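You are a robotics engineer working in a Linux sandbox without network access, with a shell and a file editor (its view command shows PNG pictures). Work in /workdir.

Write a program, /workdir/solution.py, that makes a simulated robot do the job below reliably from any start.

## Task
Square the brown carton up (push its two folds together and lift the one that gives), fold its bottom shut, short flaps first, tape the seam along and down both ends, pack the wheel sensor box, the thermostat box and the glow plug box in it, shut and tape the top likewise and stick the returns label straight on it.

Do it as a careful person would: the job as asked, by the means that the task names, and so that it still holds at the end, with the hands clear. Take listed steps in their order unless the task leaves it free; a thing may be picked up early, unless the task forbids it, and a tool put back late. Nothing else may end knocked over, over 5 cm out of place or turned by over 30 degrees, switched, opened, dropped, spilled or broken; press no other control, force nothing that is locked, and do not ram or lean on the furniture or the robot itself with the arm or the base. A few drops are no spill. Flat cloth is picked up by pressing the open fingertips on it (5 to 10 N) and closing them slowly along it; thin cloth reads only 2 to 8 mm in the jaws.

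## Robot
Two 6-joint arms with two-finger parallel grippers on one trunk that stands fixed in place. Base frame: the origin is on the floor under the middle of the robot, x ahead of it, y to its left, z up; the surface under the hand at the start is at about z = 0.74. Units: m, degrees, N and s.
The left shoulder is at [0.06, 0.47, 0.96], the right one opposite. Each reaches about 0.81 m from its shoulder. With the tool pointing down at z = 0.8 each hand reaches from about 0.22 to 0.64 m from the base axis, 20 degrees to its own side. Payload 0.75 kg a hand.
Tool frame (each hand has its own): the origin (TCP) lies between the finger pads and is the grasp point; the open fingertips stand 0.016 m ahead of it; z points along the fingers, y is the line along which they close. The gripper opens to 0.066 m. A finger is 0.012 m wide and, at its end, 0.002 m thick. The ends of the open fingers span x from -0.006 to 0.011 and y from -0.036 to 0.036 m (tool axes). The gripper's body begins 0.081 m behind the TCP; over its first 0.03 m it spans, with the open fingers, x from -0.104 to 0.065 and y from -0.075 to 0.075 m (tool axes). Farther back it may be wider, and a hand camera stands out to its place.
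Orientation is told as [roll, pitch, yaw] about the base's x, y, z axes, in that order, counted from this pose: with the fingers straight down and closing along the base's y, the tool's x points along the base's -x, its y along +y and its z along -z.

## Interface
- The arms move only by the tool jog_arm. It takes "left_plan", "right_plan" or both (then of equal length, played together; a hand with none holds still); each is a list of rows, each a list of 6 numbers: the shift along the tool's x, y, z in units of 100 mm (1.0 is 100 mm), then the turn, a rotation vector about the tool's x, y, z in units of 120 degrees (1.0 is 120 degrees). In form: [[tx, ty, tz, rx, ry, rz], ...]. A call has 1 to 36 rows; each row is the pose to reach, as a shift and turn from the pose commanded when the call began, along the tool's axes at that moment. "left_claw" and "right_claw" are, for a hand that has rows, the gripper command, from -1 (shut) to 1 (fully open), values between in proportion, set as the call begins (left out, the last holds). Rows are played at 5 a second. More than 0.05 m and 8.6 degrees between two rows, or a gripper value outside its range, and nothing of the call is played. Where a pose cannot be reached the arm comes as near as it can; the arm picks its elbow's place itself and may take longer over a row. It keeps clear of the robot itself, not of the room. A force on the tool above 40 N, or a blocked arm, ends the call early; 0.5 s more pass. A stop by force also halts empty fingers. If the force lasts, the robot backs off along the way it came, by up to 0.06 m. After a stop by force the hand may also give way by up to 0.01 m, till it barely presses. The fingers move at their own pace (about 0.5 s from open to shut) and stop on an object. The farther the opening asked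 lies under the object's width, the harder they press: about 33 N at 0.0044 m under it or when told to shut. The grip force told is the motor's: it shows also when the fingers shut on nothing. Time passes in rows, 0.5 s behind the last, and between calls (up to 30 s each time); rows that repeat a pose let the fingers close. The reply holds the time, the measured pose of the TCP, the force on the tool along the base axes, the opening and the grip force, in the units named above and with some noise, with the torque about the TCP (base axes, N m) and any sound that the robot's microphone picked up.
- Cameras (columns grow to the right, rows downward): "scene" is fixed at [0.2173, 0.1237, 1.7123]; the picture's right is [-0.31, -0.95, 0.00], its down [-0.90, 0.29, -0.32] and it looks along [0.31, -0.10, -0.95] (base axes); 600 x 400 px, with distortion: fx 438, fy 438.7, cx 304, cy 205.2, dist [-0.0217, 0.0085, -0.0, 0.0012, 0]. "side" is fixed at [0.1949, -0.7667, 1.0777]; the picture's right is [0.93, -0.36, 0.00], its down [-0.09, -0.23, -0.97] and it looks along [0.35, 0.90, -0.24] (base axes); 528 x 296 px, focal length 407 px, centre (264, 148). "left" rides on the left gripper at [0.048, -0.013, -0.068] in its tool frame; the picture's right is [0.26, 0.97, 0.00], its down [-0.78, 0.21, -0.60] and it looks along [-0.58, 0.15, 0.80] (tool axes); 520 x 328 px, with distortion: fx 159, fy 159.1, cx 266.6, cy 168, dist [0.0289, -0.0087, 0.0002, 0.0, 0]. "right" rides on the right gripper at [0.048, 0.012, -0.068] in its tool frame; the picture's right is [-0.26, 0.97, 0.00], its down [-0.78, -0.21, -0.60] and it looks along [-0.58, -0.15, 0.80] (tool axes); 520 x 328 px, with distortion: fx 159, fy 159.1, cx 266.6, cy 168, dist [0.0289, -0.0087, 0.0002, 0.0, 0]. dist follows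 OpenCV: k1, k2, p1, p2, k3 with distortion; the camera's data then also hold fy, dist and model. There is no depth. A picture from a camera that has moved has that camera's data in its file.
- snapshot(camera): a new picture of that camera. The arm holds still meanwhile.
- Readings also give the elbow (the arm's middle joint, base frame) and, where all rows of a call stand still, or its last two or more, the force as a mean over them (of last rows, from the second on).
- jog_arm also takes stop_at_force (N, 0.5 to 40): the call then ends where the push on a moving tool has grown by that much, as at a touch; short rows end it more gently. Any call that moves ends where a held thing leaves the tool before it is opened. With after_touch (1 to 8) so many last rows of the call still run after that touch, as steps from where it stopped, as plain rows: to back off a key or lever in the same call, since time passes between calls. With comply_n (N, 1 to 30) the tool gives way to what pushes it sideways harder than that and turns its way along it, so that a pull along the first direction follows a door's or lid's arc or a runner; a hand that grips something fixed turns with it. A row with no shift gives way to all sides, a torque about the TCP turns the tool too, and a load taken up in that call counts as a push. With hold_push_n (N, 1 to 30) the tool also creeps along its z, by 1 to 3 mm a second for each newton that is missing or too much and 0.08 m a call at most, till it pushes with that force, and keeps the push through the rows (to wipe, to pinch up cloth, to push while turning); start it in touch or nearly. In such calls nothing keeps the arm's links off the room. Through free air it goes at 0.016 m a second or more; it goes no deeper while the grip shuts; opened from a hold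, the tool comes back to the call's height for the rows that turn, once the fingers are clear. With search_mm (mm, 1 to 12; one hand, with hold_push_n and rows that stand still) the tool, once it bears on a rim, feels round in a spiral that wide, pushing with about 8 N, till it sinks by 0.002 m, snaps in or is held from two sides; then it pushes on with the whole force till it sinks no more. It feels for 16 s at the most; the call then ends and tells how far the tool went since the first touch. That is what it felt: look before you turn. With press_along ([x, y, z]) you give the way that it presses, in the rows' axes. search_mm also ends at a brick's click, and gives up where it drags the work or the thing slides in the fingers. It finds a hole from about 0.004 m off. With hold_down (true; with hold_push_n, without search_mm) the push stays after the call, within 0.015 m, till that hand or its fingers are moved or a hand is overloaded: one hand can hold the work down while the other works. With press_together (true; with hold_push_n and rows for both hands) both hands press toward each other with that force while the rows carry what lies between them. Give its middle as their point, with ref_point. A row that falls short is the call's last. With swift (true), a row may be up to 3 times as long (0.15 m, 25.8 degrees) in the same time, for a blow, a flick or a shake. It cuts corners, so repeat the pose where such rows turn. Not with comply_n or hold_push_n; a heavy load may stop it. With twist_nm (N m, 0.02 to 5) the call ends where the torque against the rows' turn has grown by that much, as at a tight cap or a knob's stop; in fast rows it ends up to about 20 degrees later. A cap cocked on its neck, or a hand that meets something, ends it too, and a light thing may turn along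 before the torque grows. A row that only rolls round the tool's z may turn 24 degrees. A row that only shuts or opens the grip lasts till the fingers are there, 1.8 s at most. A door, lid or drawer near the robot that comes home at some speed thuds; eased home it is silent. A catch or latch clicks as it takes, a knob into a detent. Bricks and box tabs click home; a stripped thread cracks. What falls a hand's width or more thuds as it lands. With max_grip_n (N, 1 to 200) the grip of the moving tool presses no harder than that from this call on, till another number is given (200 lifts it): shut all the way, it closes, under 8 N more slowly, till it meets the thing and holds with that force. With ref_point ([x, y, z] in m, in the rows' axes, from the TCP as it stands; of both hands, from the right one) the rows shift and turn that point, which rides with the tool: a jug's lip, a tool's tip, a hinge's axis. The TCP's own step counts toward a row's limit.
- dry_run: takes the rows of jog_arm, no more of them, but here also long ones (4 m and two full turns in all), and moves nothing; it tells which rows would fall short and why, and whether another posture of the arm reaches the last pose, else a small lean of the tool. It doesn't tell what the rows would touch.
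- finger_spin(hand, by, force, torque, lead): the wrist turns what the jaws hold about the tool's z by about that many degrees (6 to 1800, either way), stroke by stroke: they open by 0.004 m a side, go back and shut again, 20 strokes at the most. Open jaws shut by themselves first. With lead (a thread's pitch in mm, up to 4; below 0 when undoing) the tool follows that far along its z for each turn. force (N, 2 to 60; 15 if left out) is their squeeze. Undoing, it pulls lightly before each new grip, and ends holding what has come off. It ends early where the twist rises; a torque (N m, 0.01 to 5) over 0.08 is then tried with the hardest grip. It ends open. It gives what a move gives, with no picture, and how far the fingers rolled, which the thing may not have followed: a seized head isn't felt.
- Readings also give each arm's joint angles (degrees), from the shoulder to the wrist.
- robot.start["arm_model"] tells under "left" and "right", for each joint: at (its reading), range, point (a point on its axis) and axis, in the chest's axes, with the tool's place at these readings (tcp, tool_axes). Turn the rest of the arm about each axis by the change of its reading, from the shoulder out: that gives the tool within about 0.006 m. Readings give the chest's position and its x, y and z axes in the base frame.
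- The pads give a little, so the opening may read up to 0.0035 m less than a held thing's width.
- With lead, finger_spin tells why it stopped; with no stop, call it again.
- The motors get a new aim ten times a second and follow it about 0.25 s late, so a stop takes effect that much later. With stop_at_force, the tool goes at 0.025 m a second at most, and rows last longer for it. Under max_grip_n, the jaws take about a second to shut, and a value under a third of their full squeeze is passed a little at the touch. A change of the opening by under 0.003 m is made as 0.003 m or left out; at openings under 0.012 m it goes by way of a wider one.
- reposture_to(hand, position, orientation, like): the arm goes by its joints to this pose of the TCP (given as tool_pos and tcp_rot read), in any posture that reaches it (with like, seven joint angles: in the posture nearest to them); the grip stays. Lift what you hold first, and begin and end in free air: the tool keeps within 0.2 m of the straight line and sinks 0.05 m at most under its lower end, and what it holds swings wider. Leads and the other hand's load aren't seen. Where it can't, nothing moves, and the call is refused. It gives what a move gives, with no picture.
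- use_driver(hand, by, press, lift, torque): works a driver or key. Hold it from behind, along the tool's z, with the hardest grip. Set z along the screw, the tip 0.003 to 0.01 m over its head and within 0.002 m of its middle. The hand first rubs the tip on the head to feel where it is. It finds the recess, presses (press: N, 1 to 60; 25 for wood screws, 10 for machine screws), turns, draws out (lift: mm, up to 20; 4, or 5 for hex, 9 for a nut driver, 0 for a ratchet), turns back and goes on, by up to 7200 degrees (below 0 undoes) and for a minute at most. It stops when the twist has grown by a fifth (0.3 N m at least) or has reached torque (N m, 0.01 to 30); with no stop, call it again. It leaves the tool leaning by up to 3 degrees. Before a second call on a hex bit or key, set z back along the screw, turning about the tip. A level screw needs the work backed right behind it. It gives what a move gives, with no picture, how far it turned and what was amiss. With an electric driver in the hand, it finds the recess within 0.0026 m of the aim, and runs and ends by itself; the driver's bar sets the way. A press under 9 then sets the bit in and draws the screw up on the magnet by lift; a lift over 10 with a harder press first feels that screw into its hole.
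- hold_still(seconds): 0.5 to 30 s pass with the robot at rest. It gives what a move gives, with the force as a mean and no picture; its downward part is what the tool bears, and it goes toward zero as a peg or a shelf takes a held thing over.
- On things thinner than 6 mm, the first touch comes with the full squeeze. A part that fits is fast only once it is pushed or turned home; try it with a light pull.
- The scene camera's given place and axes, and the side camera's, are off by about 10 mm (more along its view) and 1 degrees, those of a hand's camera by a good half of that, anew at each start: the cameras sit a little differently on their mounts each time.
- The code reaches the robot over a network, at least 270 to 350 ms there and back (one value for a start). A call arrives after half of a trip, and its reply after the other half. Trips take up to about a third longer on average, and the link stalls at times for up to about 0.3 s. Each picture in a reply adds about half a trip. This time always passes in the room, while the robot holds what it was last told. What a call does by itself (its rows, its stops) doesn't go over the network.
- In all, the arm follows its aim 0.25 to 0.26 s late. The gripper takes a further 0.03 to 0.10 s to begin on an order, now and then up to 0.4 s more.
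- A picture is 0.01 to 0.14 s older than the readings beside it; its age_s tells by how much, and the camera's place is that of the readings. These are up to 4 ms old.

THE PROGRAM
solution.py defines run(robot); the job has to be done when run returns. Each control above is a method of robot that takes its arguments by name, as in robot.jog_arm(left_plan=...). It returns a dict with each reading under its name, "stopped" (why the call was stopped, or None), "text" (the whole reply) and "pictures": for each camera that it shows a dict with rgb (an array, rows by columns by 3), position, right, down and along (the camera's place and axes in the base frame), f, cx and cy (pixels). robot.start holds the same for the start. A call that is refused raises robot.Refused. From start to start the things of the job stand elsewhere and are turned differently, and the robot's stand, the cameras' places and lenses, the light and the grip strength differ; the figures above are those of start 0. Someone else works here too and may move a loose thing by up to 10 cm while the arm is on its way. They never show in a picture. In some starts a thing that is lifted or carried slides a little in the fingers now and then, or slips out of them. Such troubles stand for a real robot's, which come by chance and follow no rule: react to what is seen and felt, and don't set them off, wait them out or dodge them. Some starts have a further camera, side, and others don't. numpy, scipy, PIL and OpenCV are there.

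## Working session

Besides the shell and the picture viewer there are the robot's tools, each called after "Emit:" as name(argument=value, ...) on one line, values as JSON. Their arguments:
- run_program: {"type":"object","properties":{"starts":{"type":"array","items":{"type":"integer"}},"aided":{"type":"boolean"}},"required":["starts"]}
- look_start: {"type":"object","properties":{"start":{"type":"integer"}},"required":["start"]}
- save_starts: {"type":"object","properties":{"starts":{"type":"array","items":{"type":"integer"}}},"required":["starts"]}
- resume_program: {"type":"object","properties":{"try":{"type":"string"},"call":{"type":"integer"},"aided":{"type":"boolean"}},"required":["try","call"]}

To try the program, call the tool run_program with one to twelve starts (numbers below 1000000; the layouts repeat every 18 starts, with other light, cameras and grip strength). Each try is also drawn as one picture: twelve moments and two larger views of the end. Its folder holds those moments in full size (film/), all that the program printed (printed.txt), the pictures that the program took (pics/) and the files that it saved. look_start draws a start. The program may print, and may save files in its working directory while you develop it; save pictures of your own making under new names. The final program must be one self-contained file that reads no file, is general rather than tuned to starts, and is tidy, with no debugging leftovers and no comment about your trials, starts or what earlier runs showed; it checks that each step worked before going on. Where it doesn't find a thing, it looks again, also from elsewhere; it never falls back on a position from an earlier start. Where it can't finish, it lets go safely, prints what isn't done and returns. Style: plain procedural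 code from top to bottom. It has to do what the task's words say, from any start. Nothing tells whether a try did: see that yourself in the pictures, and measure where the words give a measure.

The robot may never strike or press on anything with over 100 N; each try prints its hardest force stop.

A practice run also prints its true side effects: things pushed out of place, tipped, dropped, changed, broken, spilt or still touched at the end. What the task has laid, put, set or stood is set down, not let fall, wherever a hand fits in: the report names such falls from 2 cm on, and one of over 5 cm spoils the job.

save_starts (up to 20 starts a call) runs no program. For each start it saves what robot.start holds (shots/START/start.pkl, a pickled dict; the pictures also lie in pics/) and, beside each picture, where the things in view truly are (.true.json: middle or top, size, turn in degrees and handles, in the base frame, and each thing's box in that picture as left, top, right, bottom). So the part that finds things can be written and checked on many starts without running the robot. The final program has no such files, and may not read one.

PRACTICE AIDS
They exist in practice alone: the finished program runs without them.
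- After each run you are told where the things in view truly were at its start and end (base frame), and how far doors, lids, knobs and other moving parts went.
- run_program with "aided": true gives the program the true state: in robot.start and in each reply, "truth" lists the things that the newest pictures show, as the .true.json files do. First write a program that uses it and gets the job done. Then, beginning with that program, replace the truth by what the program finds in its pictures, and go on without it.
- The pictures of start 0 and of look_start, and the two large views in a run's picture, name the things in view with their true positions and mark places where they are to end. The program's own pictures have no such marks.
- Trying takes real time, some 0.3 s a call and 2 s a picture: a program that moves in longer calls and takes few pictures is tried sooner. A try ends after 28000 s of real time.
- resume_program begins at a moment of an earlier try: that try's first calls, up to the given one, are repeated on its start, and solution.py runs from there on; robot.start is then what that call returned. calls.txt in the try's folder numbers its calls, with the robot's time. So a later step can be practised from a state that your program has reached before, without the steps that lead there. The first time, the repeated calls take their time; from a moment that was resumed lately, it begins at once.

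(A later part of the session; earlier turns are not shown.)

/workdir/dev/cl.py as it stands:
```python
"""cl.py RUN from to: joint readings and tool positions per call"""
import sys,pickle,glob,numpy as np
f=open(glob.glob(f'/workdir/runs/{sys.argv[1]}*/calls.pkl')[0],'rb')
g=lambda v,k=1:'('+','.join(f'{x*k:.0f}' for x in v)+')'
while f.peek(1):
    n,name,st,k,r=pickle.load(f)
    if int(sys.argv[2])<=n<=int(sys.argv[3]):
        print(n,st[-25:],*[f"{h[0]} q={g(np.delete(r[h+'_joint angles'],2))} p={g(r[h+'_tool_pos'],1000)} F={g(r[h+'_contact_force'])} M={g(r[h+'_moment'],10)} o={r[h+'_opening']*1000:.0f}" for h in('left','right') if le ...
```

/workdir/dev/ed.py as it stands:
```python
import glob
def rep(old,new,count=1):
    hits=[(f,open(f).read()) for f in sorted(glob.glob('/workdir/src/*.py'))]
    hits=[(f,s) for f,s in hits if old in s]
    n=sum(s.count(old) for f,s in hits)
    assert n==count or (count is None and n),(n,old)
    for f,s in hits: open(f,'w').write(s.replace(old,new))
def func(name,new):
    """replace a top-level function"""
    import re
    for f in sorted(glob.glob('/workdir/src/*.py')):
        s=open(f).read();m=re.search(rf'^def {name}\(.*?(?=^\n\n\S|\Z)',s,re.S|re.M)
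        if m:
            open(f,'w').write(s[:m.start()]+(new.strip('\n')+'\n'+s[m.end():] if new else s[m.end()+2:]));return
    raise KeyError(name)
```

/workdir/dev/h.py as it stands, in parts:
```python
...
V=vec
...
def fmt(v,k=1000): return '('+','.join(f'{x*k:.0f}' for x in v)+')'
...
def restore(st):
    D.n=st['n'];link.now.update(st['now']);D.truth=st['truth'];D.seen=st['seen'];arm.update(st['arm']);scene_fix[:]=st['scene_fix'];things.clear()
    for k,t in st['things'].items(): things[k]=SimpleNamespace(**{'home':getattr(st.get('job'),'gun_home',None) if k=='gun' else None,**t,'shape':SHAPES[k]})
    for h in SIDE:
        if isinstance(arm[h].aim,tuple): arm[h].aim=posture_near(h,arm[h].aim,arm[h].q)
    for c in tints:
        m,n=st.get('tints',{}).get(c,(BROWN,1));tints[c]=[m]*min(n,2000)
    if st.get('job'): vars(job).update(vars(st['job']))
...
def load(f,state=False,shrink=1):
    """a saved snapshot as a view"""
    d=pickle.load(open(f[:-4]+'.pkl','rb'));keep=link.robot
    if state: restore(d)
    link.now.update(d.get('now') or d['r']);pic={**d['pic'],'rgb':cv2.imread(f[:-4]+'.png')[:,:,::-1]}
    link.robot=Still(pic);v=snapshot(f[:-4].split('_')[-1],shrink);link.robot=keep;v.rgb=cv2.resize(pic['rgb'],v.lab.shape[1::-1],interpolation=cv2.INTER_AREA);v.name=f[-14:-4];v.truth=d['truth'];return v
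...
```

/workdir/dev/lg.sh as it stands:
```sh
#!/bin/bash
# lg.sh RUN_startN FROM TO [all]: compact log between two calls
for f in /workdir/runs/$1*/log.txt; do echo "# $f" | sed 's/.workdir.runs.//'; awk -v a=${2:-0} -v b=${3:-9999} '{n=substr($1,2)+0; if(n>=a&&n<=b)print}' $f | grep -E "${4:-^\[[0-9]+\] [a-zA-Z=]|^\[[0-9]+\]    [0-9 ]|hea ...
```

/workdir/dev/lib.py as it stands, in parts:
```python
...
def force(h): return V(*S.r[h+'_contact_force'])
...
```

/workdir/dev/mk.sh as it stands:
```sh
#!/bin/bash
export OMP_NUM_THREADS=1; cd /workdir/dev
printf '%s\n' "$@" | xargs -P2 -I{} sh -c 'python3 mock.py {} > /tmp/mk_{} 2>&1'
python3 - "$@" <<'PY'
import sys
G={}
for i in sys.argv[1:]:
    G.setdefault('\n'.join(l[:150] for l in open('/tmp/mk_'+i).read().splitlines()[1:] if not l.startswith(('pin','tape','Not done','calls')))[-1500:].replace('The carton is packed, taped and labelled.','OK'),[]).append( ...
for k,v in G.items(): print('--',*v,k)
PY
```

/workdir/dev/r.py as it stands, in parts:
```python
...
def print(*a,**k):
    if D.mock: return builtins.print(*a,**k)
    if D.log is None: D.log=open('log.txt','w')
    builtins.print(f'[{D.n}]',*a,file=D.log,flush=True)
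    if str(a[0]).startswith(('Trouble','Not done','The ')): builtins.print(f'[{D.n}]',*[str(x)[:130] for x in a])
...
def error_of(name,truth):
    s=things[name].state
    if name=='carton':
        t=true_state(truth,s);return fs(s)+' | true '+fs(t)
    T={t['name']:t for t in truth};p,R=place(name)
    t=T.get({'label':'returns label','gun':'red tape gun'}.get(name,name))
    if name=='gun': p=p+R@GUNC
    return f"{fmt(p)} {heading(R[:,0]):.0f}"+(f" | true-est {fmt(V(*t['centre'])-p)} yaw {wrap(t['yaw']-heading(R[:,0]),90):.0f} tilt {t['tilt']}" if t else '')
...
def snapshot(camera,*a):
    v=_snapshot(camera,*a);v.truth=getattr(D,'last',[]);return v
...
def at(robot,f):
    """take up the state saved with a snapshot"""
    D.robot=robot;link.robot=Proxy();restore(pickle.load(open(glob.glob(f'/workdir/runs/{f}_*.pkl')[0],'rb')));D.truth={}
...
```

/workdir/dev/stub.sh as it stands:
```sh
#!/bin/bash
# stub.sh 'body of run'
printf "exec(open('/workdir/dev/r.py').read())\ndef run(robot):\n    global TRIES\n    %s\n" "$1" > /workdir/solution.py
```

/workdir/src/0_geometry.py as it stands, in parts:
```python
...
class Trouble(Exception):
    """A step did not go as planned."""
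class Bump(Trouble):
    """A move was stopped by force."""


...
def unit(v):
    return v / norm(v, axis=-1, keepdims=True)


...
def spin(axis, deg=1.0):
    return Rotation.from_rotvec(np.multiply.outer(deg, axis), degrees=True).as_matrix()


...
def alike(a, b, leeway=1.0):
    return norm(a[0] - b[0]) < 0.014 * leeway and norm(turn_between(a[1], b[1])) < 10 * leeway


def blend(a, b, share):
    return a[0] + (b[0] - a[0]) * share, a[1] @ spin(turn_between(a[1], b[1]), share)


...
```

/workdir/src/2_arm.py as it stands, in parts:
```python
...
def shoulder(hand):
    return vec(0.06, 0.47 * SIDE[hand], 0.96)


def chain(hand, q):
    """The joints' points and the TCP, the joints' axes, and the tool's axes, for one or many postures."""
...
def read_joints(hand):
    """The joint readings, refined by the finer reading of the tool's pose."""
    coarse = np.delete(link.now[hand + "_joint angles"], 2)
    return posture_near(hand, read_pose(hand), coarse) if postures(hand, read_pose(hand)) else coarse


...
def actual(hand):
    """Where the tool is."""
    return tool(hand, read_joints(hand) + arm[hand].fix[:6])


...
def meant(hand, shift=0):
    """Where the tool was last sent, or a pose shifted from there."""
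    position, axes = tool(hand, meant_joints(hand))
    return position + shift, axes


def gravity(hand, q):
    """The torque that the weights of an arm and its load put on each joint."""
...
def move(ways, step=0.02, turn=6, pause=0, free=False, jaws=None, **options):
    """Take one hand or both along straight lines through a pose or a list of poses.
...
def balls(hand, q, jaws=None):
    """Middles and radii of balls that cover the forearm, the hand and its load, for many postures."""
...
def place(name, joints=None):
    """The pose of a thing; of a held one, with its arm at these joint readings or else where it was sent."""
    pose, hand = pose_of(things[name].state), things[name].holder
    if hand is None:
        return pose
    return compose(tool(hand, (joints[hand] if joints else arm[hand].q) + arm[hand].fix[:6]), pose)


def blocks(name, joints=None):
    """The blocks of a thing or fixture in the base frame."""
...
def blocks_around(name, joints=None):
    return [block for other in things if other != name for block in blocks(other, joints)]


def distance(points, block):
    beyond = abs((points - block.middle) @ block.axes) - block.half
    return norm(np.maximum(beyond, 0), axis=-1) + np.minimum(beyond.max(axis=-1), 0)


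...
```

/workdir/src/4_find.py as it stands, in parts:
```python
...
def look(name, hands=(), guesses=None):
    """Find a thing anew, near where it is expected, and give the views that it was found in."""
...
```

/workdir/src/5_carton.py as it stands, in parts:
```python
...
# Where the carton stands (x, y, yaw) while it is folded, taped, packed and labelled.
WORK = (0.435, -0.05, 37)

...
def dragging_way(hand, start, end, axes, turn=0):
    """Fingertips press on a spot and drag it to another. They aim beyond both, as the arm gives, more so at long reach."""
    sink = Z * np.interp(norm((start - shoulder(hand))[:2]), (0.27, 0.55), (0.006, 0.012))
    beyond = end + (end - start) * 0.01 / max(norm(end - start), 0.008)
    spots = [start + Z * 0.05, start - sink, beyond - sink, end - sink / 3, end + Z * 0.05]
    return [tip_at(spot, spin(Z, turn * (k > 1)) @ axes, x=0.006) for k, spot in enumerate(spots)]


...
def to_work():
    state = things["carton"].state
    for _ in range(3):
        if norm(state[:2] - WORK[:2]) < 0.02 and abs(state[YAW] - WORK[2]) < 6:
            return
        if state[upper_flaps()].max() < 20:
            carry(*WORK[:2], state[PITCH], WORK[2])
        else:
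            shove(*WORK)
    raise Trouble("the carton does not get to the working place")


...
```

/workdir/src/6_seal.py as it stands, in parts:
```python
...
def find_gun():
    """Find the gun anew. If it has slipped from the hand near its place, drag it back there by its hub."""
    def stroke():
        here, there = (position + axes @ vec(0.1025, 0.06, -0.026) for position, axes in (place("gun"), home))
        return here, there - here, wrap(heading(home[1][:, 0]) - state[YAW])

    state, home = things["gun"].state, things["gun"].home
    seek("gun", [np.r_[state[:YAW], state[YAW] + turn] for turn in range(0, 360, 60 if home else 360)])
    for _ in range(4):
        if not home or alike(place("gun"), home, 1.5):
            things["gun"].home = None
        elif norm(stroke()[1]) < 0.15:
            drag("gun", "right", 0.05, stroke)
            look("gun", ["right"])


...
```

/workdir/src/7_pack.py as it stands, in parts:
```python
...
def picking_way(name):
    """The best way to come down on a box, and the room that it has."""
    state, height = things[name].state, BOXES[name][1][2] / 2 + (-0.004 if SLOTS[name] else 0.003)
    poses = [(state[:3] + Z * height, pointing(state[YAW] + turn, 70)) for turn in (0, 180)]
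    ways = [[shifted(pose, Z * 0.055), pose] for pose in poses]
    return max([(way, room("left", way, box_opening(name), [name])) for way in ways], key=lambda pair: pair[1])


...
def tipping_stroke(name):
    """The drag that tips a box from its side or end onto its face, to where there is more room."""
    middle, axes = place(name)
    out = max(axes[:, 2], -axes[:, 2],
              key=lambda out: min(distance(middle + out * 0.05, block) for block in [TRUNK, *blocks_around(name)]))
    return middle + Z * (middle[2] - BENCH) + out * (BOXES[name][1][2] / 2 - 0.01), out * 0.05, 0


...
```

Emit:
resume_program(try="099_start264", call=294, aided=true)

```text
start 264: the program ran to its end; ended at 989 s after 89 calls; force stops 0; side effects: returns sensor was dropped, not set down; wheel sensor box was let fall 11 cm into its place; picture: runs/104_start264/film.png
truly, at the start (base frame, m): wheel sensor box middle [0.428, 0.38, 0.758], turned -163.0 degrees; brown carton inside top [0.435, 0.065, 0.828], turned -90.0 degrees; thermostat box middle [0.455, 0.254, 0.76], turned 81.0 degrees; glow plug box middle [0.575, 0.259, 0.754], turned -76.0 degrees; returns label middle [0.405, -0.33, 0.815], turned -90.0 degrees; brown carton back bottom flap middle [0.386, -0.105, 0.752], turned to 0.0 degrees (shut 90.0, open 0.0); brown carton right bottom flap middle [0.39, -0.14, 0.745], turned to -0.0 degrees (shut 90.0, open 0.0); brown carton back wall middle [0.48, -0.105, 0.752], turned to 178.0 degrees (shut 90.0, open 0.0); brown carton front bottom flap middle [0.386, 0.065, 0.742], turned to 0.0 degrees (shut 90.0, open 0.0); brown carton left bottom flap middle [0.39, 0.1, 0.749], turned to 0.0 degrees (shut 90.0, open 0.0); label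 feeder middle [0.431, -0.33, 0.777], turned -90.0 degrees; brown carton back top flap middle [0.574, -0.105, 0.752], turned to 0.0 degrees (shut 90.0, open 0.0); brown carton left wall middle [0.48, 0.1, 0.749], turned to 2.0 degrees (shut 90.0, open 0.0); brown carton front top flap middle [0.574, 0.065, 0.742], turned to 0.0 degrees (shut 90.0, open 0.0); brown carton left top flap middle [0.57, 0.1, 0.749], turned to 0.0 degrees (shut 90.0, open 0.0)
truly, at the end (base frame, m): brown carton middle [0.505, 0.002, 0.792], turned -54.0 degrees; wheel sensor box middle [0.51, 0.271, 0.766], turned -108.0 degrees; brown carton inside top [0.435, -0.049, 0.748], turned -54.0 degrees; thermostat box middle [0.448, 0.311, 0.76], turned 91.0 degrees; glow plug box middle [0.585, 0.32, 0.754], turned -80.0 degrees; returns label middle [0.405, -0.33, 0.815], turned -90.0 degrees; label feeder middle [0.431, -0.33, 0.777], turned -90.0 degrees; brown carton back top flap middle [0.368, -0.105, 0.886], turned to 0.4 degrees (shut 90.0, open 0.0); brown carton right top flap middle [0.508, -0.15, 0.882], turned to 0.4 degrees (shut 90.0, open 0.0); brown carton back wall middle [0.368, -0.105, 0.792], turned to 91.9 degrees (shut 90.0, open 0.0)
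truly, parts that move: brown carton back bottom flap turns from 90 (shut) to 0 (open) degrees: 0 at the start, 0 to 90.3 on the way, 90.2 at the end; brown carton right bottom flap turns from 90 (shut) to 0 (open) degrees: -0 at the start, -0.6 to 147.1 on the way, 89.9 at the end; brown carton back wall turns from 90 (shut) to 0 (open) degrees: 178 at the start, 45 to 178 on the way, 91.9 at the end; brown carton front bottom flap turns from 90 (shut) to 0 (open) degrees: 0 at the start, -0.9 to 90.3 on the way, 90.1 at the end; brown carton left bottom flap turns from 90 (shut) to 0 (open) degrees: 0 at the start, -0.5 to 145.9 on the way, 89.9 at the end; brown carton back top flap turns from 90 (shut) to 0 (open) degrees: 0 at the start, -3.5 to 1.2 on the way, 0.4 at the end; brown carton left wall turns from 90 (shut) to 0 (open) degrees: 2 at the start, 2 to 135 on the way, 88.1 at the end; brown carton front top flap turns from 90 (shut) to 0 (open) degrees: 0 at the start, 0 to 13.2 on the way, 0.5 at the end
[324] Trouble while packing the wheel sensor box: the wheel sensor box does not lie flat.
[353] Trouble while packing the wheel sensor box: the wheel sensor box does not lie flat.
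[382] Trouble while packing the wheel sensor box: the wheel sensor box does not lie flat.
```

Emit:
resume_program(try="099_start258", call=411, aided=true)

```text
start 258: the program crashed; ended at 1112 s after 4 calls; force stops 3, the hardest at 40 N; side effects: returns carton front top is still touched; returns gun is still touched; picture: runs/105_start258/film.png
truly, at the start (base frame, m): wheel sensor box middle [0.364, 0.289, 0.758], turned 73.0 degrees; brown carton inside top [0.387, 0.027, 0.828], turned -82.0 degrees; thermostat box middle [0.494, 0.258, 0.76], turned -63.0 degrees; glow plug box middle [0.68, 0.249, 0.754], turned 13.0 degrees; returns label middle [0.43, -0.346, 0.815], turned -77.0 degrees; brown carton back bottom flap middle [0.361, -0.148, 0.752], turned to 0.0 degrees (shut 90.0, open 0.0); brown carton right bottom flap middle [0.37, -0.183, 0.745], turned to -0.0 degrees (shut 90.0, open 0.0); brown carton back wall middle [0.454, -0.136, 0.752], turned to 178.0 degrees (shut 90.0, open 0.0); brown carton front bottom flap middle [0.339, 0.02, 0.742], turned to 0.0 degrees (shut 90.0, open 0.0); brown carton left bottom flap middle [0.338, 0.055, 0.749], turned to 0.0 degrees (shut 90.0, open 0.0); brown carton left wall middle [0.427, 0.067, 0.749], turned to 2.0 degrees (shut 90.0, open 0.0); brown carton back top flap middle [0.547, -0.123, 0.752], turned to 0.0 degrees (shut 90.0, open 0.0); label feeder middle [0.455, -0.34, 0.777], turned -77.0 degrees; brown carton front top flap middle [0.524, 0.045, 0.742], turned to 0.0 degrees (shut 90.0, open 0.0); brown carton left top flap middle [0.516, 0.08, 0.749], turned to 0.0 degrees (shut 90.0, open 0.0); carton leaflet middle [0.745, -0.025, 0.873], turned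 -96.0 degrees
truly, at the end (base frame, m): brown carton middle [0.524, 0.009, 0.792], turned -55.0 degrees; wheel sensor box middle [0.413, -0.075, 0.765], turned -54.0 degrees; brown carton inside top [0.454, -0.041, 0.748], turned -55.0 degrees; thermostat box middle [0.493, -0.008, 0.765], turned -55.0 degrees; glow plug box middle [0.453, -0.043, 0.761], turned -55.0 degrees; returns label middle [0.43, -0.346, 0.815], turned -77.0 degrees; red tape gun middle [0.33, 0.123, 0.884], turned -59.0 degrees; brown carton front top flap middle [0.489, -0.016, 0.843], turned to 90.1 degrees (shut 90.0, open 0.0); brown carton left top flap middle [0.411, 0.022, 0.838], turned to 92.1 degrees (shut 90.0, open 0.0); brown carton left wall middle [0.384, 0.056, 0.792], turned to 88.1 degrees (shut 90.0, open 0.0); brown carton front bottom flap middle [0.489, -0.016, 0.742], turned to 90.0 degrees (shut 90.0, open 0.0); brown carton left bottom flap middle [0.411, 0.022, 0.745], turned to 89.7 degrees (shut 90.0, open 0.0); brown carton back top flap middle [0.421, -0.071, 0.843], turned to 90.2 degrees (shut 90.0, open 0.0); brown carton right top flap middle [0.5, -0.108, 0.839], turned to 89.9 degrees (shut 90.0, open 0.0); brown carton back bottom flap middle [0.421, -0.071, 0.742], turned to 90.0 degrees (shut 90.0, open 0.0); brown carton back wall middle [0.386, -0.096, 0.792], turned to 92.0 degrees (shut 90.0, open 0.0)
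truly, parts that move: brown carton back bottom flap turns from 90 (shut) to 0 (open) degrees: 0 at the start, -1.5 to 90.3 on the way, 90 at the end; brown carton right bottom flap turns from 90 (shut) to 0 (open) degrees: -0 at the start, -0.8 to 147 on the way, 89.7 at the end; brown carton back wall turns from 90 (shut) to 0 (open) degrees: 178 at the start, 45 to 178 on the way, 92 at the end; brown carton front bottom flap turns from 90 (shut) to 0 (open) degrees: 0 at the start, -2.5 to 90.3 on the way, 90 at the end; brown carton left bottom flap turns from 90 (shut) to 0 (open) degrees: 0 at the start, -0.8 to 152.9 on the way, 89.7 at the end; brown carton left wall turns from 90 (shut) to 0 (open) degrees: 2 at the start, 2 to 135 on the way, 88.1 at the end; brown carton back top flap turns from 90 (shut) to 0 (open) degrees: 0 at the start, -2.4 to 90.3 on the way, 90.2 at the end; brown carton front top flap turns from 90 (shut) to 0 (open) degrees: 0 at the start, 0 to 90.2 on the way, 90.1 at the end
Traceback (most recent call last):
  File "solution.py", line 10, in run
    guide_roller((WALL, low, 90, pitch, 0, 5, pry))
    ~~~~~~~~~~~~^^^^^^^^^^^^^^^^^^^^^^^^^^^^^^^^^^^
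  File "/workdir/src/6_seal.py", line 162, in guide_roller
    move({"right": [roller_pose(*stop) for stop in stops]}, step=0.006, turn=2.5, **options)
    ~~~~^^^^^^^^^^^^^^^^^^^^^^^^^^^^^^^^^^^^^^^^^^^^^^^^^^^^^^^^^^^^^^^^^^^^^^^^^^^^^^^^^^^^
  File "/workdir/src/2_arm.py", line 203, in move
    follow({hand: path[1:] + path[-1:] * pause for hand, path in paths.items()}, **options)
    ~~~~~~^^^^^^^^^^^^^^^^^^^^^^^^^^^^^^^^^^^^^^^^^^^^^^^^^^^^^^^^^^^^^^^^^^^^^^^^^^^^^^^^^
  File "/workdir/src/2_arm.py", line 165, in follow
    raise (Bump if "force" in reason else Trouble)(reason)
<run_path>.Trouble: stopped in row 7 (right hand): the arm was blocked; the commanded pose is now the measured one
```

```bash
cd /workdir && dev/lg.sh 105_start258 0 999 . | cut -c1-200; python3 dev/cl.py 105_start258 0 999; dev/lg.sh 104_start264 0 324 . | grep -v "travel\|set_jaws" | cut -c1-170; python3 dev/cl.py 104_start264 0 324 | grep -B1 "drag:[0-9]* "; dev/lg.sh 103_start268 0 999 | head -20; ls runs/105_start258/film
```

```text
# 105_start258/log.txt
[412] . guide_roller:162 rF=(-1,-9,-1) o=23.5 heard: rip stopped in row 21 (right hand): the force on the tool passed its limit at 40 N (the readings are from after the stop); the commanded 
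[413] . guide_roller:162 rF=(-1,-4,-0) o=23.1 stopped in row 25 (right hand): the force on the tool passed its limit at 40 N (the readings are from after the stop); the commanded pose is now
[414] . guide_roller:162 rF=(1,31,-19) o=23.1
[415] . guide_roller:162 rF=(-2,-8,1) o=22.9 stopped in row 7 (right hand): the arm was blocked; the commanded pose is now the measured one
412 guide_roller:162 r q=(83,62,56,72,-54,-121) p=(299,189,891) F=(-1,-9,-1) M=(3,0,-1) o=24
413 guide_roller:162 r q=(82,61,60,69,-54,-115) p=(298,184,888) F=(-1,-4,-0) M=(2,-1,0) o=23
414 guide_roller:162 r q=(81,56,68,65,-54,-104) p=(306,168,904) F=(1,31,-19) M=(5,2,-1) o=23
415 guide_roller:162 r q=(81,55,69,65,-54,-102) p=(310,163,903) F=(-2,-8,1) M=(2,-0,-0) o=23
# 104_start264/log.txt
[295] . back_off:42
[296] carton s 0.82 (437,-48,792) 0 360 36 88 1/-1/-1/0 | true (437,-51,792) 0 360 36 88 1/0/0/1
[297] wheel sensor s 0.81 (526,270,766) 73 | true-est (-0,-3,0) yaw -1 tilt 90
[301] wheel sensor sl 0.78 (526,270,766) 72 | true-est (0,-3,0) yaw -0 tilt 90
[302] . pack:191>find_box:52>drag:73 lF=(-0,0,-5) o=15.0
[304] wheel sensor s 0.82 (525,270,766) 73 | true-est (-0,-3,0) yaw -1 tilt 90
[307] wheel sensor sl 0.76 (526,270,766) 73 | true-est (-1,-3,0) yaw -1 tilt 90
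[308] . pack:191>find_box:52>drag:73 lF=(2,-0,-4) o=15.0
[310] wheel sensor s 0.84 (525,270,766) 73 | true-est (-1,-3,0) yaw -1 tilt 90
[313] wheel sensor sl 0.78 (524,270,766) 72 | true-est (-0,-3,0) yaw -0 tilt 90
[314] . pack:191>find_box:52>drag:73 lF=(0,2,-5) o=15.0
[316] wheel sensor s 0.83 (524,270,766) 72 | true-est (-1,-3,0) yaw -0 tilt 90
[319] wheel sensor sl 0.78 (524,271,766) 72 | true-est (-1,-4,0) yaw -0 tilt 90
[320] . pack:191>find_box:52>drag:73 lF=(0,0,-5) o=15.0
[321] raised at pack:191>find_box:54
[321] == cp t321 t=825
[324] state (437,-48,792) 0 360 36 88 1/-1/-1/0 | true (436,-52,792) 0 360 36 88
[324] Trouble while packing the wheel sensor: the wheel sensor box does not lie flat.
299 :122>travel:360>swing:182 l q=(23,22,104,2,22,-0) p=(533,267,871) F=(7,-4,-3) M=(1,2,-0) o=15
302 k:191>find_box:52>drag:73 l q=(22,30,91,2,28,0) p=(580,256,862) F=(-0,0,-5) M=(-1,-2,-0) o=15
--
305 :122>travel:360>swing:182 l q=(23,22,105,2,22,1) p=(529,271,866) F=(-6,2,2) M=(1,2,-0) o=15
308 k:191>find_box:52>drag:73 l q=(22,30,91,3,27,-1) p=(580,251,862) F=(2,-0,-4) M=(-0,-1,-0) o=15
--
311 :122>travel:360>swing:182 l q=(23,22,104,3,22,-0) p=(531,268,863) F=(-6,2,1) M=(1,2,0) o=15
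314 k:191>find_box:52>drag:73 l q=(22,30,92,2,28,0) p=(577,254,863) F=(0,2,-5) M=(-1,-2,0) o=15
--
317 :122>travel:360>swing:182 l q=(24,22,105,1,22,1) p=(527,266,860) F=(-6,3,3) M=(1,2,-0) o=15
320 k:191>find_box:52>drag:73 l q=(22,30,92,3,27,-1) p=(576,258,862) F=(0,0,-5) M=(-1,-2,0) o=15
# 103_start268/log.txt
[484] gun s 0.87 (646,-331,769) 43 11s
[488] gun sr 0.81 (646,-331,769) 43 | true-est (-5,4,0) yaw 0 tilt 0
[491] gun sr 0.86 (638,-420,769) 64 | true-est (-4,3,0) yaw -0 tilt 0
[494] gun sr 0.84 (638,-421,769) 64 | true-est (-4,4,0) yaw -0 tilt 0
[497] gun sr 0.86 (638,-417,769) 66 | true-est (-4,3,0) yaw 0 tilt 0
[500] gun sr 0.84 (638,-417,769) 66 | true-est (-4,3,0) yaw 0 tilt 0
[503] gun sr 0.85 (638,-417,769) 65 | true-est (-4,4,0) yaw -0 tilt 0
[506] gun sr 0.85 (638,-417,769) 65 | true-est (-4,4,0) yaw -0 tilt 0
[509] gun sr 0.87 (637,-416,769) 65 | true-est (-4,3,0) yaw 0 tilt 0
[510] carton s 0.84 (449,-41,792) 0 360 34 88 90/90/90/90 | true (443,-40,792) 0 360 34 88
[518] carton slr 0.80 (450,-41,792) 0 360 34 88 90/90/90/90 | true (443,-40,792) 0 360 34 88 93/90/90/90
[524] carton slr 0.77 (450,-41,792) 0 360 34 88 90/90/90/90 | true (443,-40,792) 0 360 34 88 93/90/90/90
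[528] gun rs 0.84 (637,-417,769) 65 | true-est (-4,4,0) yaw -0 tilt 0
[537] carton sl 0.76 (449,-42,792) 0 360 34 88 90/90/90/90 | true (443,-41,792) 0 360 34 88 93/90/90/90
[540] in hand gun (4,-0,1) (0,-0,-0) true-est (-3,2,-2) yaw 3 tilt 90
[546] in hand gun (4,-0,3) (-0,1,360) true-est (-2,1,-2) yaw 1 tilt 91
[554] in hand gun (0,-0,-9) (0,-3,0) true-est (-5,0,2) yaw -0 tilt 87
[560] . seal:270>draw_tape:217>end_tape:194>guide_roller:162 rF=(-0,15,-9) o=25.0 heard: snap
[572] gun rs 0.67 (626,-425,769) 82 | true-est (-2,2,0) yaw 0 tilt 0
00_0s.png
01_45s.png
02_77s.png
03_121s.png
04_181s.png
05_252s.png
06_358s.png
07_455s.png
08_645s.png
09_891s.png
10_989s.png
11_1112s.png
```

View /workdir/runs/105_start258/film.png

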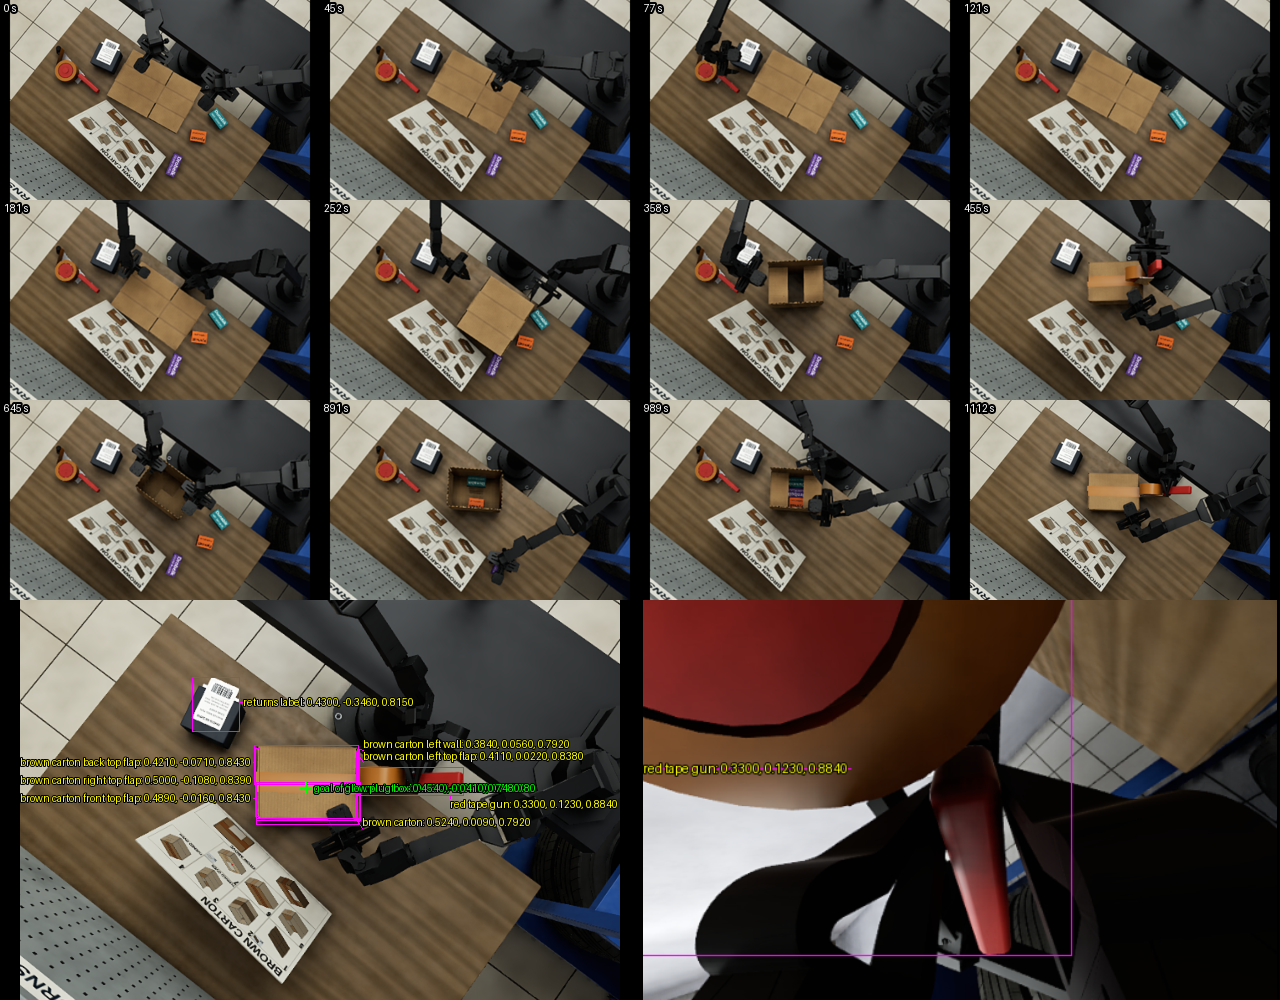

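```bash
cd /workdir && cat > dev/load.py <<'E'
"""carton pose, wrist distance, shoulder load and force at the second wall"""
exec(open('/workdir/dev/h.py').read())
for d in sorted(sum((glob.glob(f'/workdir/runs/{r}*/calls.pkl') for r in sys.argv[1:]),[])):
    f=open(d,'rb');L=[];last=0;M=[]
    while f.peek(1):
        n,name,st,k,r=pickle.load(f)
        if 'end_tape' in st:
            if n>last+30:
                restore(pickle.load(open(sorted(g for g in glob.glob(d[:-9]+'s*.pkl') if int(g.split('/')[-1][1:4])<n)[-1],'rb')));S=things['carton'].state
                L.append([fmt(S[:2]),round(S[5]),0,0,0])
            last=n;link.now.update(r);q=read_joints('right');w=chain('right',q)[0][3]
            L[-1][2:]=np.maximum(L[-1][2:],[norm((w-shoulder('right'))[:2])*1000,-gravity('right',q)[1],norm(r['right_contact_force'])])
    for c in (6,7,8,9,10,11):
        if os.path.exists(d[:-9]+f'cp_{c}.pkl'): S=pickle.load(open(d[:-9]+f'cp_{c}.pkl','rb'))['things']['carton']['state'];M.append(f'{(S[0]-.435)*1e3:.0f},{(S[1]+.05)*1e3:.0f},{S[5]:.0f}')
    print(d.split('/')[-2][-3:],*[f'{a} {b} r{c:.0f} T{t:.1f} F{F:.0f} |' for a,b,c,t,F in L],*M[:1],*M[3:])
E
python3 dev/load.py 098 099
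```

```text
235 (419,-56) 42 r495 T11.9 F17 | (439,-49) 33 r551 T13.3 F20 | 1,3,35 7,10,33 4,5,32 7,5,33
237 (421,-60) 40 r514 T12.4 F18 | (433,-47) 38 r531 T13.1 F20 | 0,-1,36 20,8,28 20,8,28 -1,2,37
239 (423,-58) 41 r501 T12.3 F18 | (438,-45) 36 r551 T13.4 F18 | 1,1,36 5,5,36 5,5,36 4,4,35
240 (416,-58) 39 r483 T11.8 F16 | (443,-37) 35 r557 T13.5 F19 | -0,0,36 12,13,34 12,13,34 10,12,35
241 (418,-60) 39 r498 T12.0 F17 | (434,-51) 36 r528 T12.9 F18 | -0,0,37 -3,-1,35 -3,-1,35 -1,0,35
242 (422,-61) 39 r510 T12.3 F16 | (439,-45) 35 r547 T13.3 F19 | 0,-1,37 4,6,35 4,6,35 4,5,35
244 (425,-60) 41 r496 T12.0 F17 | (436,-51) 37 r530 T13.0 F18 | 1,-0,37 3,1,36 3,1,36 3,2,36
245 (421,-59) 40 r506 T12.3 F16 | (440,-52) 32 r561 T13.5 F21 | (441,-53) 32 r559 T13.5 F20 | 1,-1,36 4,-1,32 4,-1,32 6,-2,32
248 (420,-62) 39 r508 T12.2 F15 | (433,-51) 35 r535 T13.1 F17 | -1,-1,36 0,2,35 0,2,35 1,3,36
251 (419,-62) 40 r503 T12.1 F16 | (433,-52) 34 r545 T13.2 F18 | 1,-0,36 -6,-4,35 -6,-4,35 -2,-2,34
209 (424,-57) 38 r523 T12.5 F18 | (446,-45) 33 r572 T13.6 F21 | 2,1,36 10,5,33 10,5,33 12,5,33
254 (417,-53) 40 r512 T12.3 F18 | (440,-50) 36 r535 T13.0 F19 | 2,1,36 5,5,36 5,5,36 8,3,36
255 (423,-59) 38 r515 T12.5 F18 | (444,-52) 33 r558 T13.5 F20 | 1,1,36 15,2,32 15,2,32 15,4,33
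256 (419,-61) 39 r508 T12.3 F17 | (447,-40) 35 r549 T13.3 F18 | 4,2,36 12,8,34 12,8,34 12,10,34
258 (415,-59) 38 r514 T12.3 F17 | (448,-38) 32 r577 T13.8 F13 | 1,-0,36 12,13,33 12,13,33 13,11,33
261
263
264 (418,-59) 39 r511 T12.3 F16 | 2,1,36
265 (424,-60) 39 r506 T12.2 F16 | (439,-45) 34 r545 T13.3 F20 | 1,1,36 3,5,33 3,5,33 5,5,34
266 (422,-59) 38 r510 T12.3 F16 | (438,-56) 35 r532 T13.0 F18 | 1,-3,36 5,-5,34 5,-5,34 6,-3,35
267 (423,-60) 40 r496 T12.1 F15 | (441,-49) 37 r521 T13.0 F17 | 1,2,37 4,0,36 4,0,36 7,2,36
268 (416,-55) 39 r516 T12.4 F17 | (448,-40) 33 r569 T13.7 F20 | 1,2,37 13,10,33 13,10,33 13,10,33
```

```bash
cd /workdir && cat > /tmp/a.py <<'E'
exec(open('/workdir/dev/h.py').read())
for d in sorted(sum((glob.glob(f'/workdir/runs/{r}*/calls.pkl') for r in ('097','098','099')),[])):
    f=open(d,'rb');L=[];last=0
    while f.peek(1):
        n,name,st,k,r=pickle.load(f)
        if 'end_tape' in st and r['right_tool_pos'][2]<.93:
            if n>last+30:
                restore(pickle.load(open(sorted(g for g in glob.glob(d[:-9]+'s*.pkl') if int(g.split('/')[-1][1:4])<n)[-1],'rb')));S=things['carton'].state
                link.now.update(r);q=read_joints('right');m,rr=balls('right',(q+arm['right'].fix[:6])[None]);g=distance(m,TRUNK)[0]-rr
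                print(d.split('/')[-2][-3:],fmt(S[:2]),round(S[5]),fmt(r['right_tool_pos']),f'gap {g.min()*1e3:.0f}',fmt(m[0,g.argmin()]),fmt(r['right_contact_force'],1),len(k['right_plan']))
            last=n
E
python3 /tmp/a.py
```

```text
217 (444,-49) 33 (295,180,920) gap 24 (197,134,889) (-3,-10,1) 30
217 (445,-51) 34 (293,181,923) gap 25 (200,128,889) (-4,-9,-0) 30
217 (446,-52) 34 (295,178,923) gap 25 (201,125,888) (-4,-9,0) 28
220 (435,-48) 37 (270,174,920) gap 22 (176,122,890) (-4,-8,1) 29
221 (447,-39) 33 (275,208,920) gap 23 (205,143,883) (-3,-7,-1) 31
221 (449,-41) 33 (277,207,925) gap 28 (210,140,886) (-5,-8,1) 29
227 (438,-45) 35 (266,188,924) gap 22 (186,122,890) (-4,-6,0) 26
229 (435,-52) 38 (264,172,919) gap 21 (177,108,889) (-3,-5,0) 26
231 (440,-51) 34 (282,190,920) gap 26 (194,131,892) (-4,-6,0) 30
232 (436,-54) 34 (269,180,928) gap 24 (189,122,891) (-4,-2,0) 27
233 (442,-42) 34 (292,190,919) gap 25 (193,139,891) (-4,-8,-1) 25
235 (439,-49) 33 (294,178,921) gap 22 (196,130,887) (-4,-8,1) 25
237 (433,-47) 38 (253,187,927) gap 25 (174,115,893) (-4,-7,0) 25
240 (443,-37) 35 (283,193,924) gap 24 (196,137,888) (-4,-3,-1) 25
241 (434,-51) 36 (278,168,918) gap 24 (173,118,892) (-5,-4,-0) 22
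242 (439,-45) 35 (272,191,925) gap 23 (188,127,890) (-4,-7,1) 26
244 (436,-51) 37 (279,170,915) gap 23 (178,115,891) (-4,-4,-1) 24
245 (440,-52) 32 (287,189,924) gap 27 (199,133,891) (-4,-6,-1) 27
245 (441,-53) 32 (285,189,923) gap 25 (198,132,890) (-4,-9,0) 27
248 (433,-51) 35 (278,175,924) gap 22 (183,121,890) (-4,-6,-0) 23
251 (433,-52) 34 (287,177,916) gap 22 (187,125,889) (-5,-5,1) 24
209 (446,-45) 33 (288,194,921) gap 26 (193,147,892) (-4,-11,0) 23
254 (440,-50) 36 (289,173,919) gap 25 (187,119,892) (-4,-5,1) 23
255 (444,-52) 33 (283,193,925) gap 26 (197,131,891) (-4,-10,-0) 27
256 (447,-40) 35 (293,184,921) gap 25 (199,132,889) (-4,-4,1) 23
258 (448,-38) 32 (297,198,913) gap 22 (202,151,884) (-0,-1,-3) 26
265 (439,-45) 34 (279,186,919) gap 22 (189,128,889) (-6,-6,1) 23
266 (438,-56) 35 (282,172,925) gap 24 (187,117,891) (-5,-5,-0) 24
267 (441,-49) 37 (267,177,914) gap 19 (187,109,887) (-4,-6,1) 24
268 (448,-40) 33 (284,198,926) gap 28 (202,145,891) (-3,-8,-0) 26
```

```bash
cd /workdir && cat > /tmp/e.py <<'E'
import sys;sys.path.insert(0,'/workdir/dev')
from ed import *
rep('''    for _ in range(4):
        if not home or alike(place("gun"), home, 1.5):
            things["gun"].home = None
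        elif norm(stroke()[1]) < 0.15:
''','''    for _ in range(4 if home else 0):
        _, shift, turn = stroke()
        if norm(shift) < 0.02 and abs(turn) < 22:
            things["gun"].home = None
        elif norm(shift) < 0.15:
''')
rep('WORK = (0.435, -0.05, 37)','WORK = (0.433, -0.051, 38.5)')
rep('abs(state[YAW] - WORK[2]) < 6','abs(state[YAW] - WORK[2]) < 4.5')
rep('(Bump if "force" in reason else Trouble)','(Bump if "force" in reason or "blocked" in reason else Trouble)')
rep('"""A move was stopped by force."""','"""A move met too much resistance."""')
E
python3 /tmp/e.py; cat > solution.py <<'E'
exec(open('/workdir/dev/r.py').read())
def run(robot):
    at(robot,'104_start264/s301');name='wheel sensor box';look(name,['left'])
    spot,shift,_=tipping_stroke(name);spot-=unit(shift)*.008
    way=dragging_way('left',spot,spot+shift,meant('left')[1]);print('way',fmt(spot),fmt(shift),meant('left')[1][:,2])
    for p in [way[1],*[blend(way[1],way[2],k/3) for k in (1,2,3)],way[3],way[4]]:
        move({'left':p},step=.008);v=snapshot('left');snapshot('side');a=actual('left');print('at',fmt(a[0]+a[1]@V(.006,0,.016)),error_of(name,v.truth))
E
```

```text
(no output)
```

Emit:
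resume_program(try="104_start264", call=301, aided=true)

```text
start 264: the program crashed; ended at 763 s after 5 calls; force stops 0; side effects: returns sensor is still touched; returns sensor was dropped, not set down; wheel sensor box was let fall 11 cm into its place; picture: runs/106_start264/film.png
truly, at the start (base frame, m): wheel sensor box middle [0.428, 0.38, 0.758], turned -163.0 degrees; brown carton inside top [0.435, 0.065, 0.828], turned -90.0 degrees; thermostat box middle [0.455, 0.254, 0.76], turned 81.0 degrees; glow plug box middle [0.575, 0.259, 0.754], turned -76.0 degrees; returns label middle [0.405, -0.33, 0.815], turned -90.0 degrees; brown carton back bottom flap middle [0.386, -0.105, 0.752], turned to 0.0 degrees (shut 90.0, open 0.0); brown carton right bottom flap middle [0.39, -0.14, 0.745], turned to -0.0 degrees (shut 90.0, open 0.0); brown carton back wall middle [0.48, -0.105, 0.752], turned to 178.0 degrees (shut 90.0, open 0.0); brown carton front bottom flap middle [0.386, 0.065, 0.742], turned to 0.0 degrees (shut 90.0, open 0.0); brown carton left bottom flap middle [0.39, 0.1, 0.749], turned to 0.0 degrees (shut 90.0, open 0.0); label feeder middle [0.431, -0.33, 0.777], turned -90.0 degrees; brown carton back top flap middle [0.574, -0.105, 0.752], turned to 0.0 degrees (shut 90.0, open 0.0); brown carton left wall middle [0.48, 0.1, 0.749], turned to 2.0 degrees (shut 90.0, open 0.0); brown carton front top flap middle [0.574, 0.065, 0.742], turned to 0.0 degrees (shut 90.0, open 0.0); brown carton left top flap middle [0.57, 0.1, 0.749], turned to 0.0 degrees (shut 90.0, open 0.0)
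truly, at the end (base frame, m): brown carton middle [0.505, 0.002, 0.792], turned -54.0 degrees; wheel sensor box middle [0.528, 0.266, 0.767], turned -108.0 degrees; brown carton inside top [0.435, -0.049, 0.748], turned -54.0 degrees; thermostat box middle [0.448, 0.311, 0.76], turned 91.0 degrees; glow plug box middle [0.582, 0.32, 0.754], turned -82.0 degrees; returns label middle [0.405, -0.33, 0.815], turned -90.0 degrees; brown carton left wall middle [0.365, 0.047, 0.792], turned to 88.1 degrees (shut 90.0, open 0.0); brown carton front top flap middle [0.505, 0.002, 0.886], turned to 0.5 degrees (shut 90.0, open 0.0); brown carton left top flap middle [0.365, 0.047, 0.882], turned to 0.5 degrees (shut 90.0, open 0.0); brown carton left bottom flap middle [0.391, 0.013, 0.746], turned to 89.9 degrees (shut 90.0, open 0.0); brown carton front bottom flap middle [0.47, -0.023, 0.742], turned to 90.1 degrees (shut 90.0, open 0.0); label feeder middle [0.431, -0.33, 0.777], turned -90.0 degrees; brown carton back bottom flap middle [0.403, -0.079, 0.742], turned to 90.2 degrees (shut 90.0, open 0.0); brown carton right bottom flap middle [0.482, -0.116, 0.746], turned to 89.9 degrees (shut 90.0, open 0.0); brown carton back wall middle [0.368, -0.105, 0.792], turned to 91.9 degrees (shut 90.0, open 0.0); brown carton back top flap middle [0.368, -0.105, 0.886], turned to 0.4 degrees (shut 90.0, open 0.0)
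truly, parts that move: brown carton back bottom flap turns from 90 (shut) to 0 (open) degrees: 0 at the start, 0 to 90.2 on the way, 90.2 at the end; brown carton right bottom flap turns from 90 (shut) to 0 (open) degrees: -0 at the start, -0 to 89.9 on the way, 89.9 at the end; brown carton back wall turns from 90 (shut) to 0 (open) degrees: 178 at the start, 91.9 to 178 on the way, 91.9 at the end; brown carton front bottom flap turns from 90 (shut) to 0 (open) degrees: 0 at the start, 0 to 90.1 on the way, 90.1 at the end; brown carton left bottom flap turns from 90 (shut) to 0 (open) degrees: 0 at the start, 0 to 89.9 on the way, 89.9 at the end; brown carton back top flap turns from 90 (shut) to 0 (open) degrees: 0 at the start, 0 to 0.4 on the way, 0.4 at the end; brown carton left wall turns from 90 (shut) to 0 (open) degrees: 2 at the start, 2 to 88.1 on the way, 88.1 at the end; brown carton front top flap turns from 90 (shut) to 0 (open) degrees: 0 at the start, 0 to 0.5 on the way, 0.5 at the end
Traceback (most recent call last):
  File "solution.py", line 7, in run
    move({'left':p},step=.008);v=snapshot('left');snapshot('side');a=actual('left');print('at',fmt(a[0]+a[1]@V(.006,0,.016)),error_of(name,v.truth))
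                                                  ~~~~~~~~^^^^^^^^
  File "<string>", line 46, in snapshot
  File "/workdir/src/3_sight.py", line 33, in snapshot
    rgb = without_cast(view, cv2.GaussianBlur(rgb, (0, 0), 0.6))
  File "/workdir/src/3_sight.py", line 19, in without_cast
    tints[view.camera] += [colour / colour[1] for colour in colours if colour[1] > 0.15]
    ~~~~~^^^^^^^^^^^^^
KeyError: 'side'
```

```bash
cd /workdir && cat > /tmp/e.py <<'E'
import sys;sys.path.insert(0,'/workdir/dev')
from ed import *
func('freeing_stroke','''
def clearances(name, shift):
    """The gaps between a box and the things around it, from the start of a shift to its end."""
    own = blocks(name)[0]
    spots = own.middle + (np.array(list(product(np.linspace(-1, 1, 7), (-1, 0, 1), (-1, 1)))) * own.half) @ own.axes.T
    return np.min([distance(spots + np.linspace(0 * X, shift, 9)[:, None], block) for block in blocks_around(name)], axis=(0, 2))


def freeing_stroke(name):
    """The shortest drag that brings a box to where the hand has reach and room to take it."""
    state, middle = things[name].state, place(name)[0]
    for far, turn in product((0.03, 0.06, 0.09, 0.13, 0.18), range(0, 360, 30)):
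        shift = spin(Z, state[YAW] + turn) @ X * far
        clear = clearances(name, shift)
        state[:3] = middle + shift
        good = clear.min() > min(clear[0] - 0.001, 0.005) and state[0] > min(middle[0], 0.37) and picking_way(name)[1] > 0.008
        state[:3] = middle
        if good:
            return middle + Z * (middle[2] - BENCH) - unit(shift) * 0.006, shift, 0
    raise Trouble(f"there is no way to get at the {name}")
''')
func('tipping_stroke','''
def tipping_stroke(name):
    """The drag that tips a box from its side or end onto its face, or else brings it to where there is room for that."""
    def merit(out):
        space = min(*clearances(name, out * 0.055)[3:], middle[0] + out[0] * 0.055 - 0.3)
        return space + (space > 0.003) * abs(out @ axes[:, 2])

    middle, axes = place(name)
    out = max(spin(Z, np.arange(0, 360, 90)) @ axes[:, 2], key=merit)
    return middle + Z * (middle[2] - BENCH) + out * 0.004, out * 0.05, 0
''')
E
python3 /tmp/e.py; dev/stub.sh "retry(robot,'099_start264','t294',6,9)"; dev/mk.sh 0 3
```

```text
-- 0 3 OK
```

Emit:
resume_program(try="099_start264", call=294, aided=true)

```text
start 264: the program ran to its end; ended at 985 s after 89 calls; force stops 0; side effects: none; picture: runs/107_start264/film.png
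truly, at the start (base frame, m): wheel sensor box middle [0.428, 0.38, 0.758], turned -163.0 degrees; brown carton inside top [0.435, 0.065, 0.828], turned -90.0 degrees; thermostat box middle [0.455, 0.254, 0.76], turned 81.0 degrees; glow plug box middle [0.575, 0.259, 0.754], turned -76.0 degrees; returns label middle [0.405, -0.33, 0.815], turned -90.0 degrees; brown carton back bottom flap middle [0.386, -0.105, 0.752], turned to 0.0 degrees (shut 90.0, open 0.0); brown carton right bottom flap middle [0.39, -0.14, 0.745], turned to -0.0 degrees (shut 90.0, open 0.0); brown carton back wall middle [0.48, -0.105, 0.752], turned to 178.0 degrees (shut 90.0, open 0.0); brown carton front bottom flap middle [0.386, 0.065, 0.742], turned to 0.0 degrees (shut 90.0, open 0.0); brown carton left bottom flap middle [0.39, 0.1, 0.749], turned to 0.0 degrees (shut 90.0, open 0.0); label feeder middle [0.431, -0.33, 0.777], turned -90.0 degrees; brown carton back top flap middle [0.574, -0.105, 0.752], turned to 0.0 degrees (shut 90.0, open 0.0); brown carton left wall middle [0.48, 0.1, 0.749], turned to 2.0 degrees (shut 90.0, open 0.0); brown carton front top flap middle [0.574, 0.065, 0.742], turned to 0.0 degrees (shut 90.0, open 0.0); brown carton left top flap middle [0.57, 0.1, 0.749], turned to 0.0 degrees (shut 90.0, open 0.0)
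truly, at the end (base frame, m): brown carton middle [0.505, 0.002, 0.792], turned -54.0 degrees; wheel sensor box middle [0.503, 0.216, 0.766], turned -106.0 degrees; brown carton inside top [0.435, -0.049, 0.748], turned -54.0 degrees; thermostat box middle [0.448, 0.311, 0.76], turned 91.0 degrees; glow plug box middle [0.582, 0.32, 0.754], turned -82.0 degrees; returns label middle [0.405, -0.33, 0.815], turned -90.0 degrees; label feeder middle [0.431, -0.33, 0.777], turned -90.0 degrees; brown carton back top flap middle [0.368, -0.105, 0.886], turned to 0.4 degrees (shut 90.0, open 0.0); brown carton right top flap middle [0.508, -0.15, 0.882], turned to 0.4 degrees (shut 90.0, open 0.0); brown carton back wall middle [0.368, -0.105, 0.792], turned to 91.9 degrees (shut 90.0, open 0.0)
truly, parts that move: brown carton back bottom flap turns from 90 (shut) to 0 (open) degrees: 0 at the start, 0 to 90.2 on the way, 90.2 at the end; brown carton right bottom flap turns from 90 (shut) to 0 (open) degrees: -0 at the start, -0 to 89.9 on the way, 89.9 at the end; brown carton back wall turns from 90 (shut) to 0 (open) degrees: 178 at the start, 91.9 to 178 on the way, 91.9 at the end; brown carton front bottom flap turns from 90 (shut) to 0 (open) degrees: 0 at the start, 0 to 90.1 on the way, 90.1 at the end; brown carton left bottom flap turns from 90 (shut) to 0 (open) degrees: 0 at the start, 0 to 89.9 on the way, 89.9 at the end; brown carton back top flap turns from 90 (shut) to 0 (open) degrees: 0 at the start, 0 to 0.4 on the way, 0.4 at the end; brown carton left wall turns from 90 (shut) to 0 (open) degrees: 2 at the start, 2 to 88.1 on the way, 88.1 at the end; brown carton front top flap turns from 90 (shut) to 0 (open) degrees: 0 at the start, 0 to 0.5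 on the way, 0.5 at the end
[324] Trouble while packing the wheel sensor box: the wheel sensor box does not lie flat.
[353] Trouble while packing the wheel sensor box: the wheel sensor box does not lie flat.
[382] Trouble while packing the wheel sensor box: the wheel sensor box does not lie flat.
```

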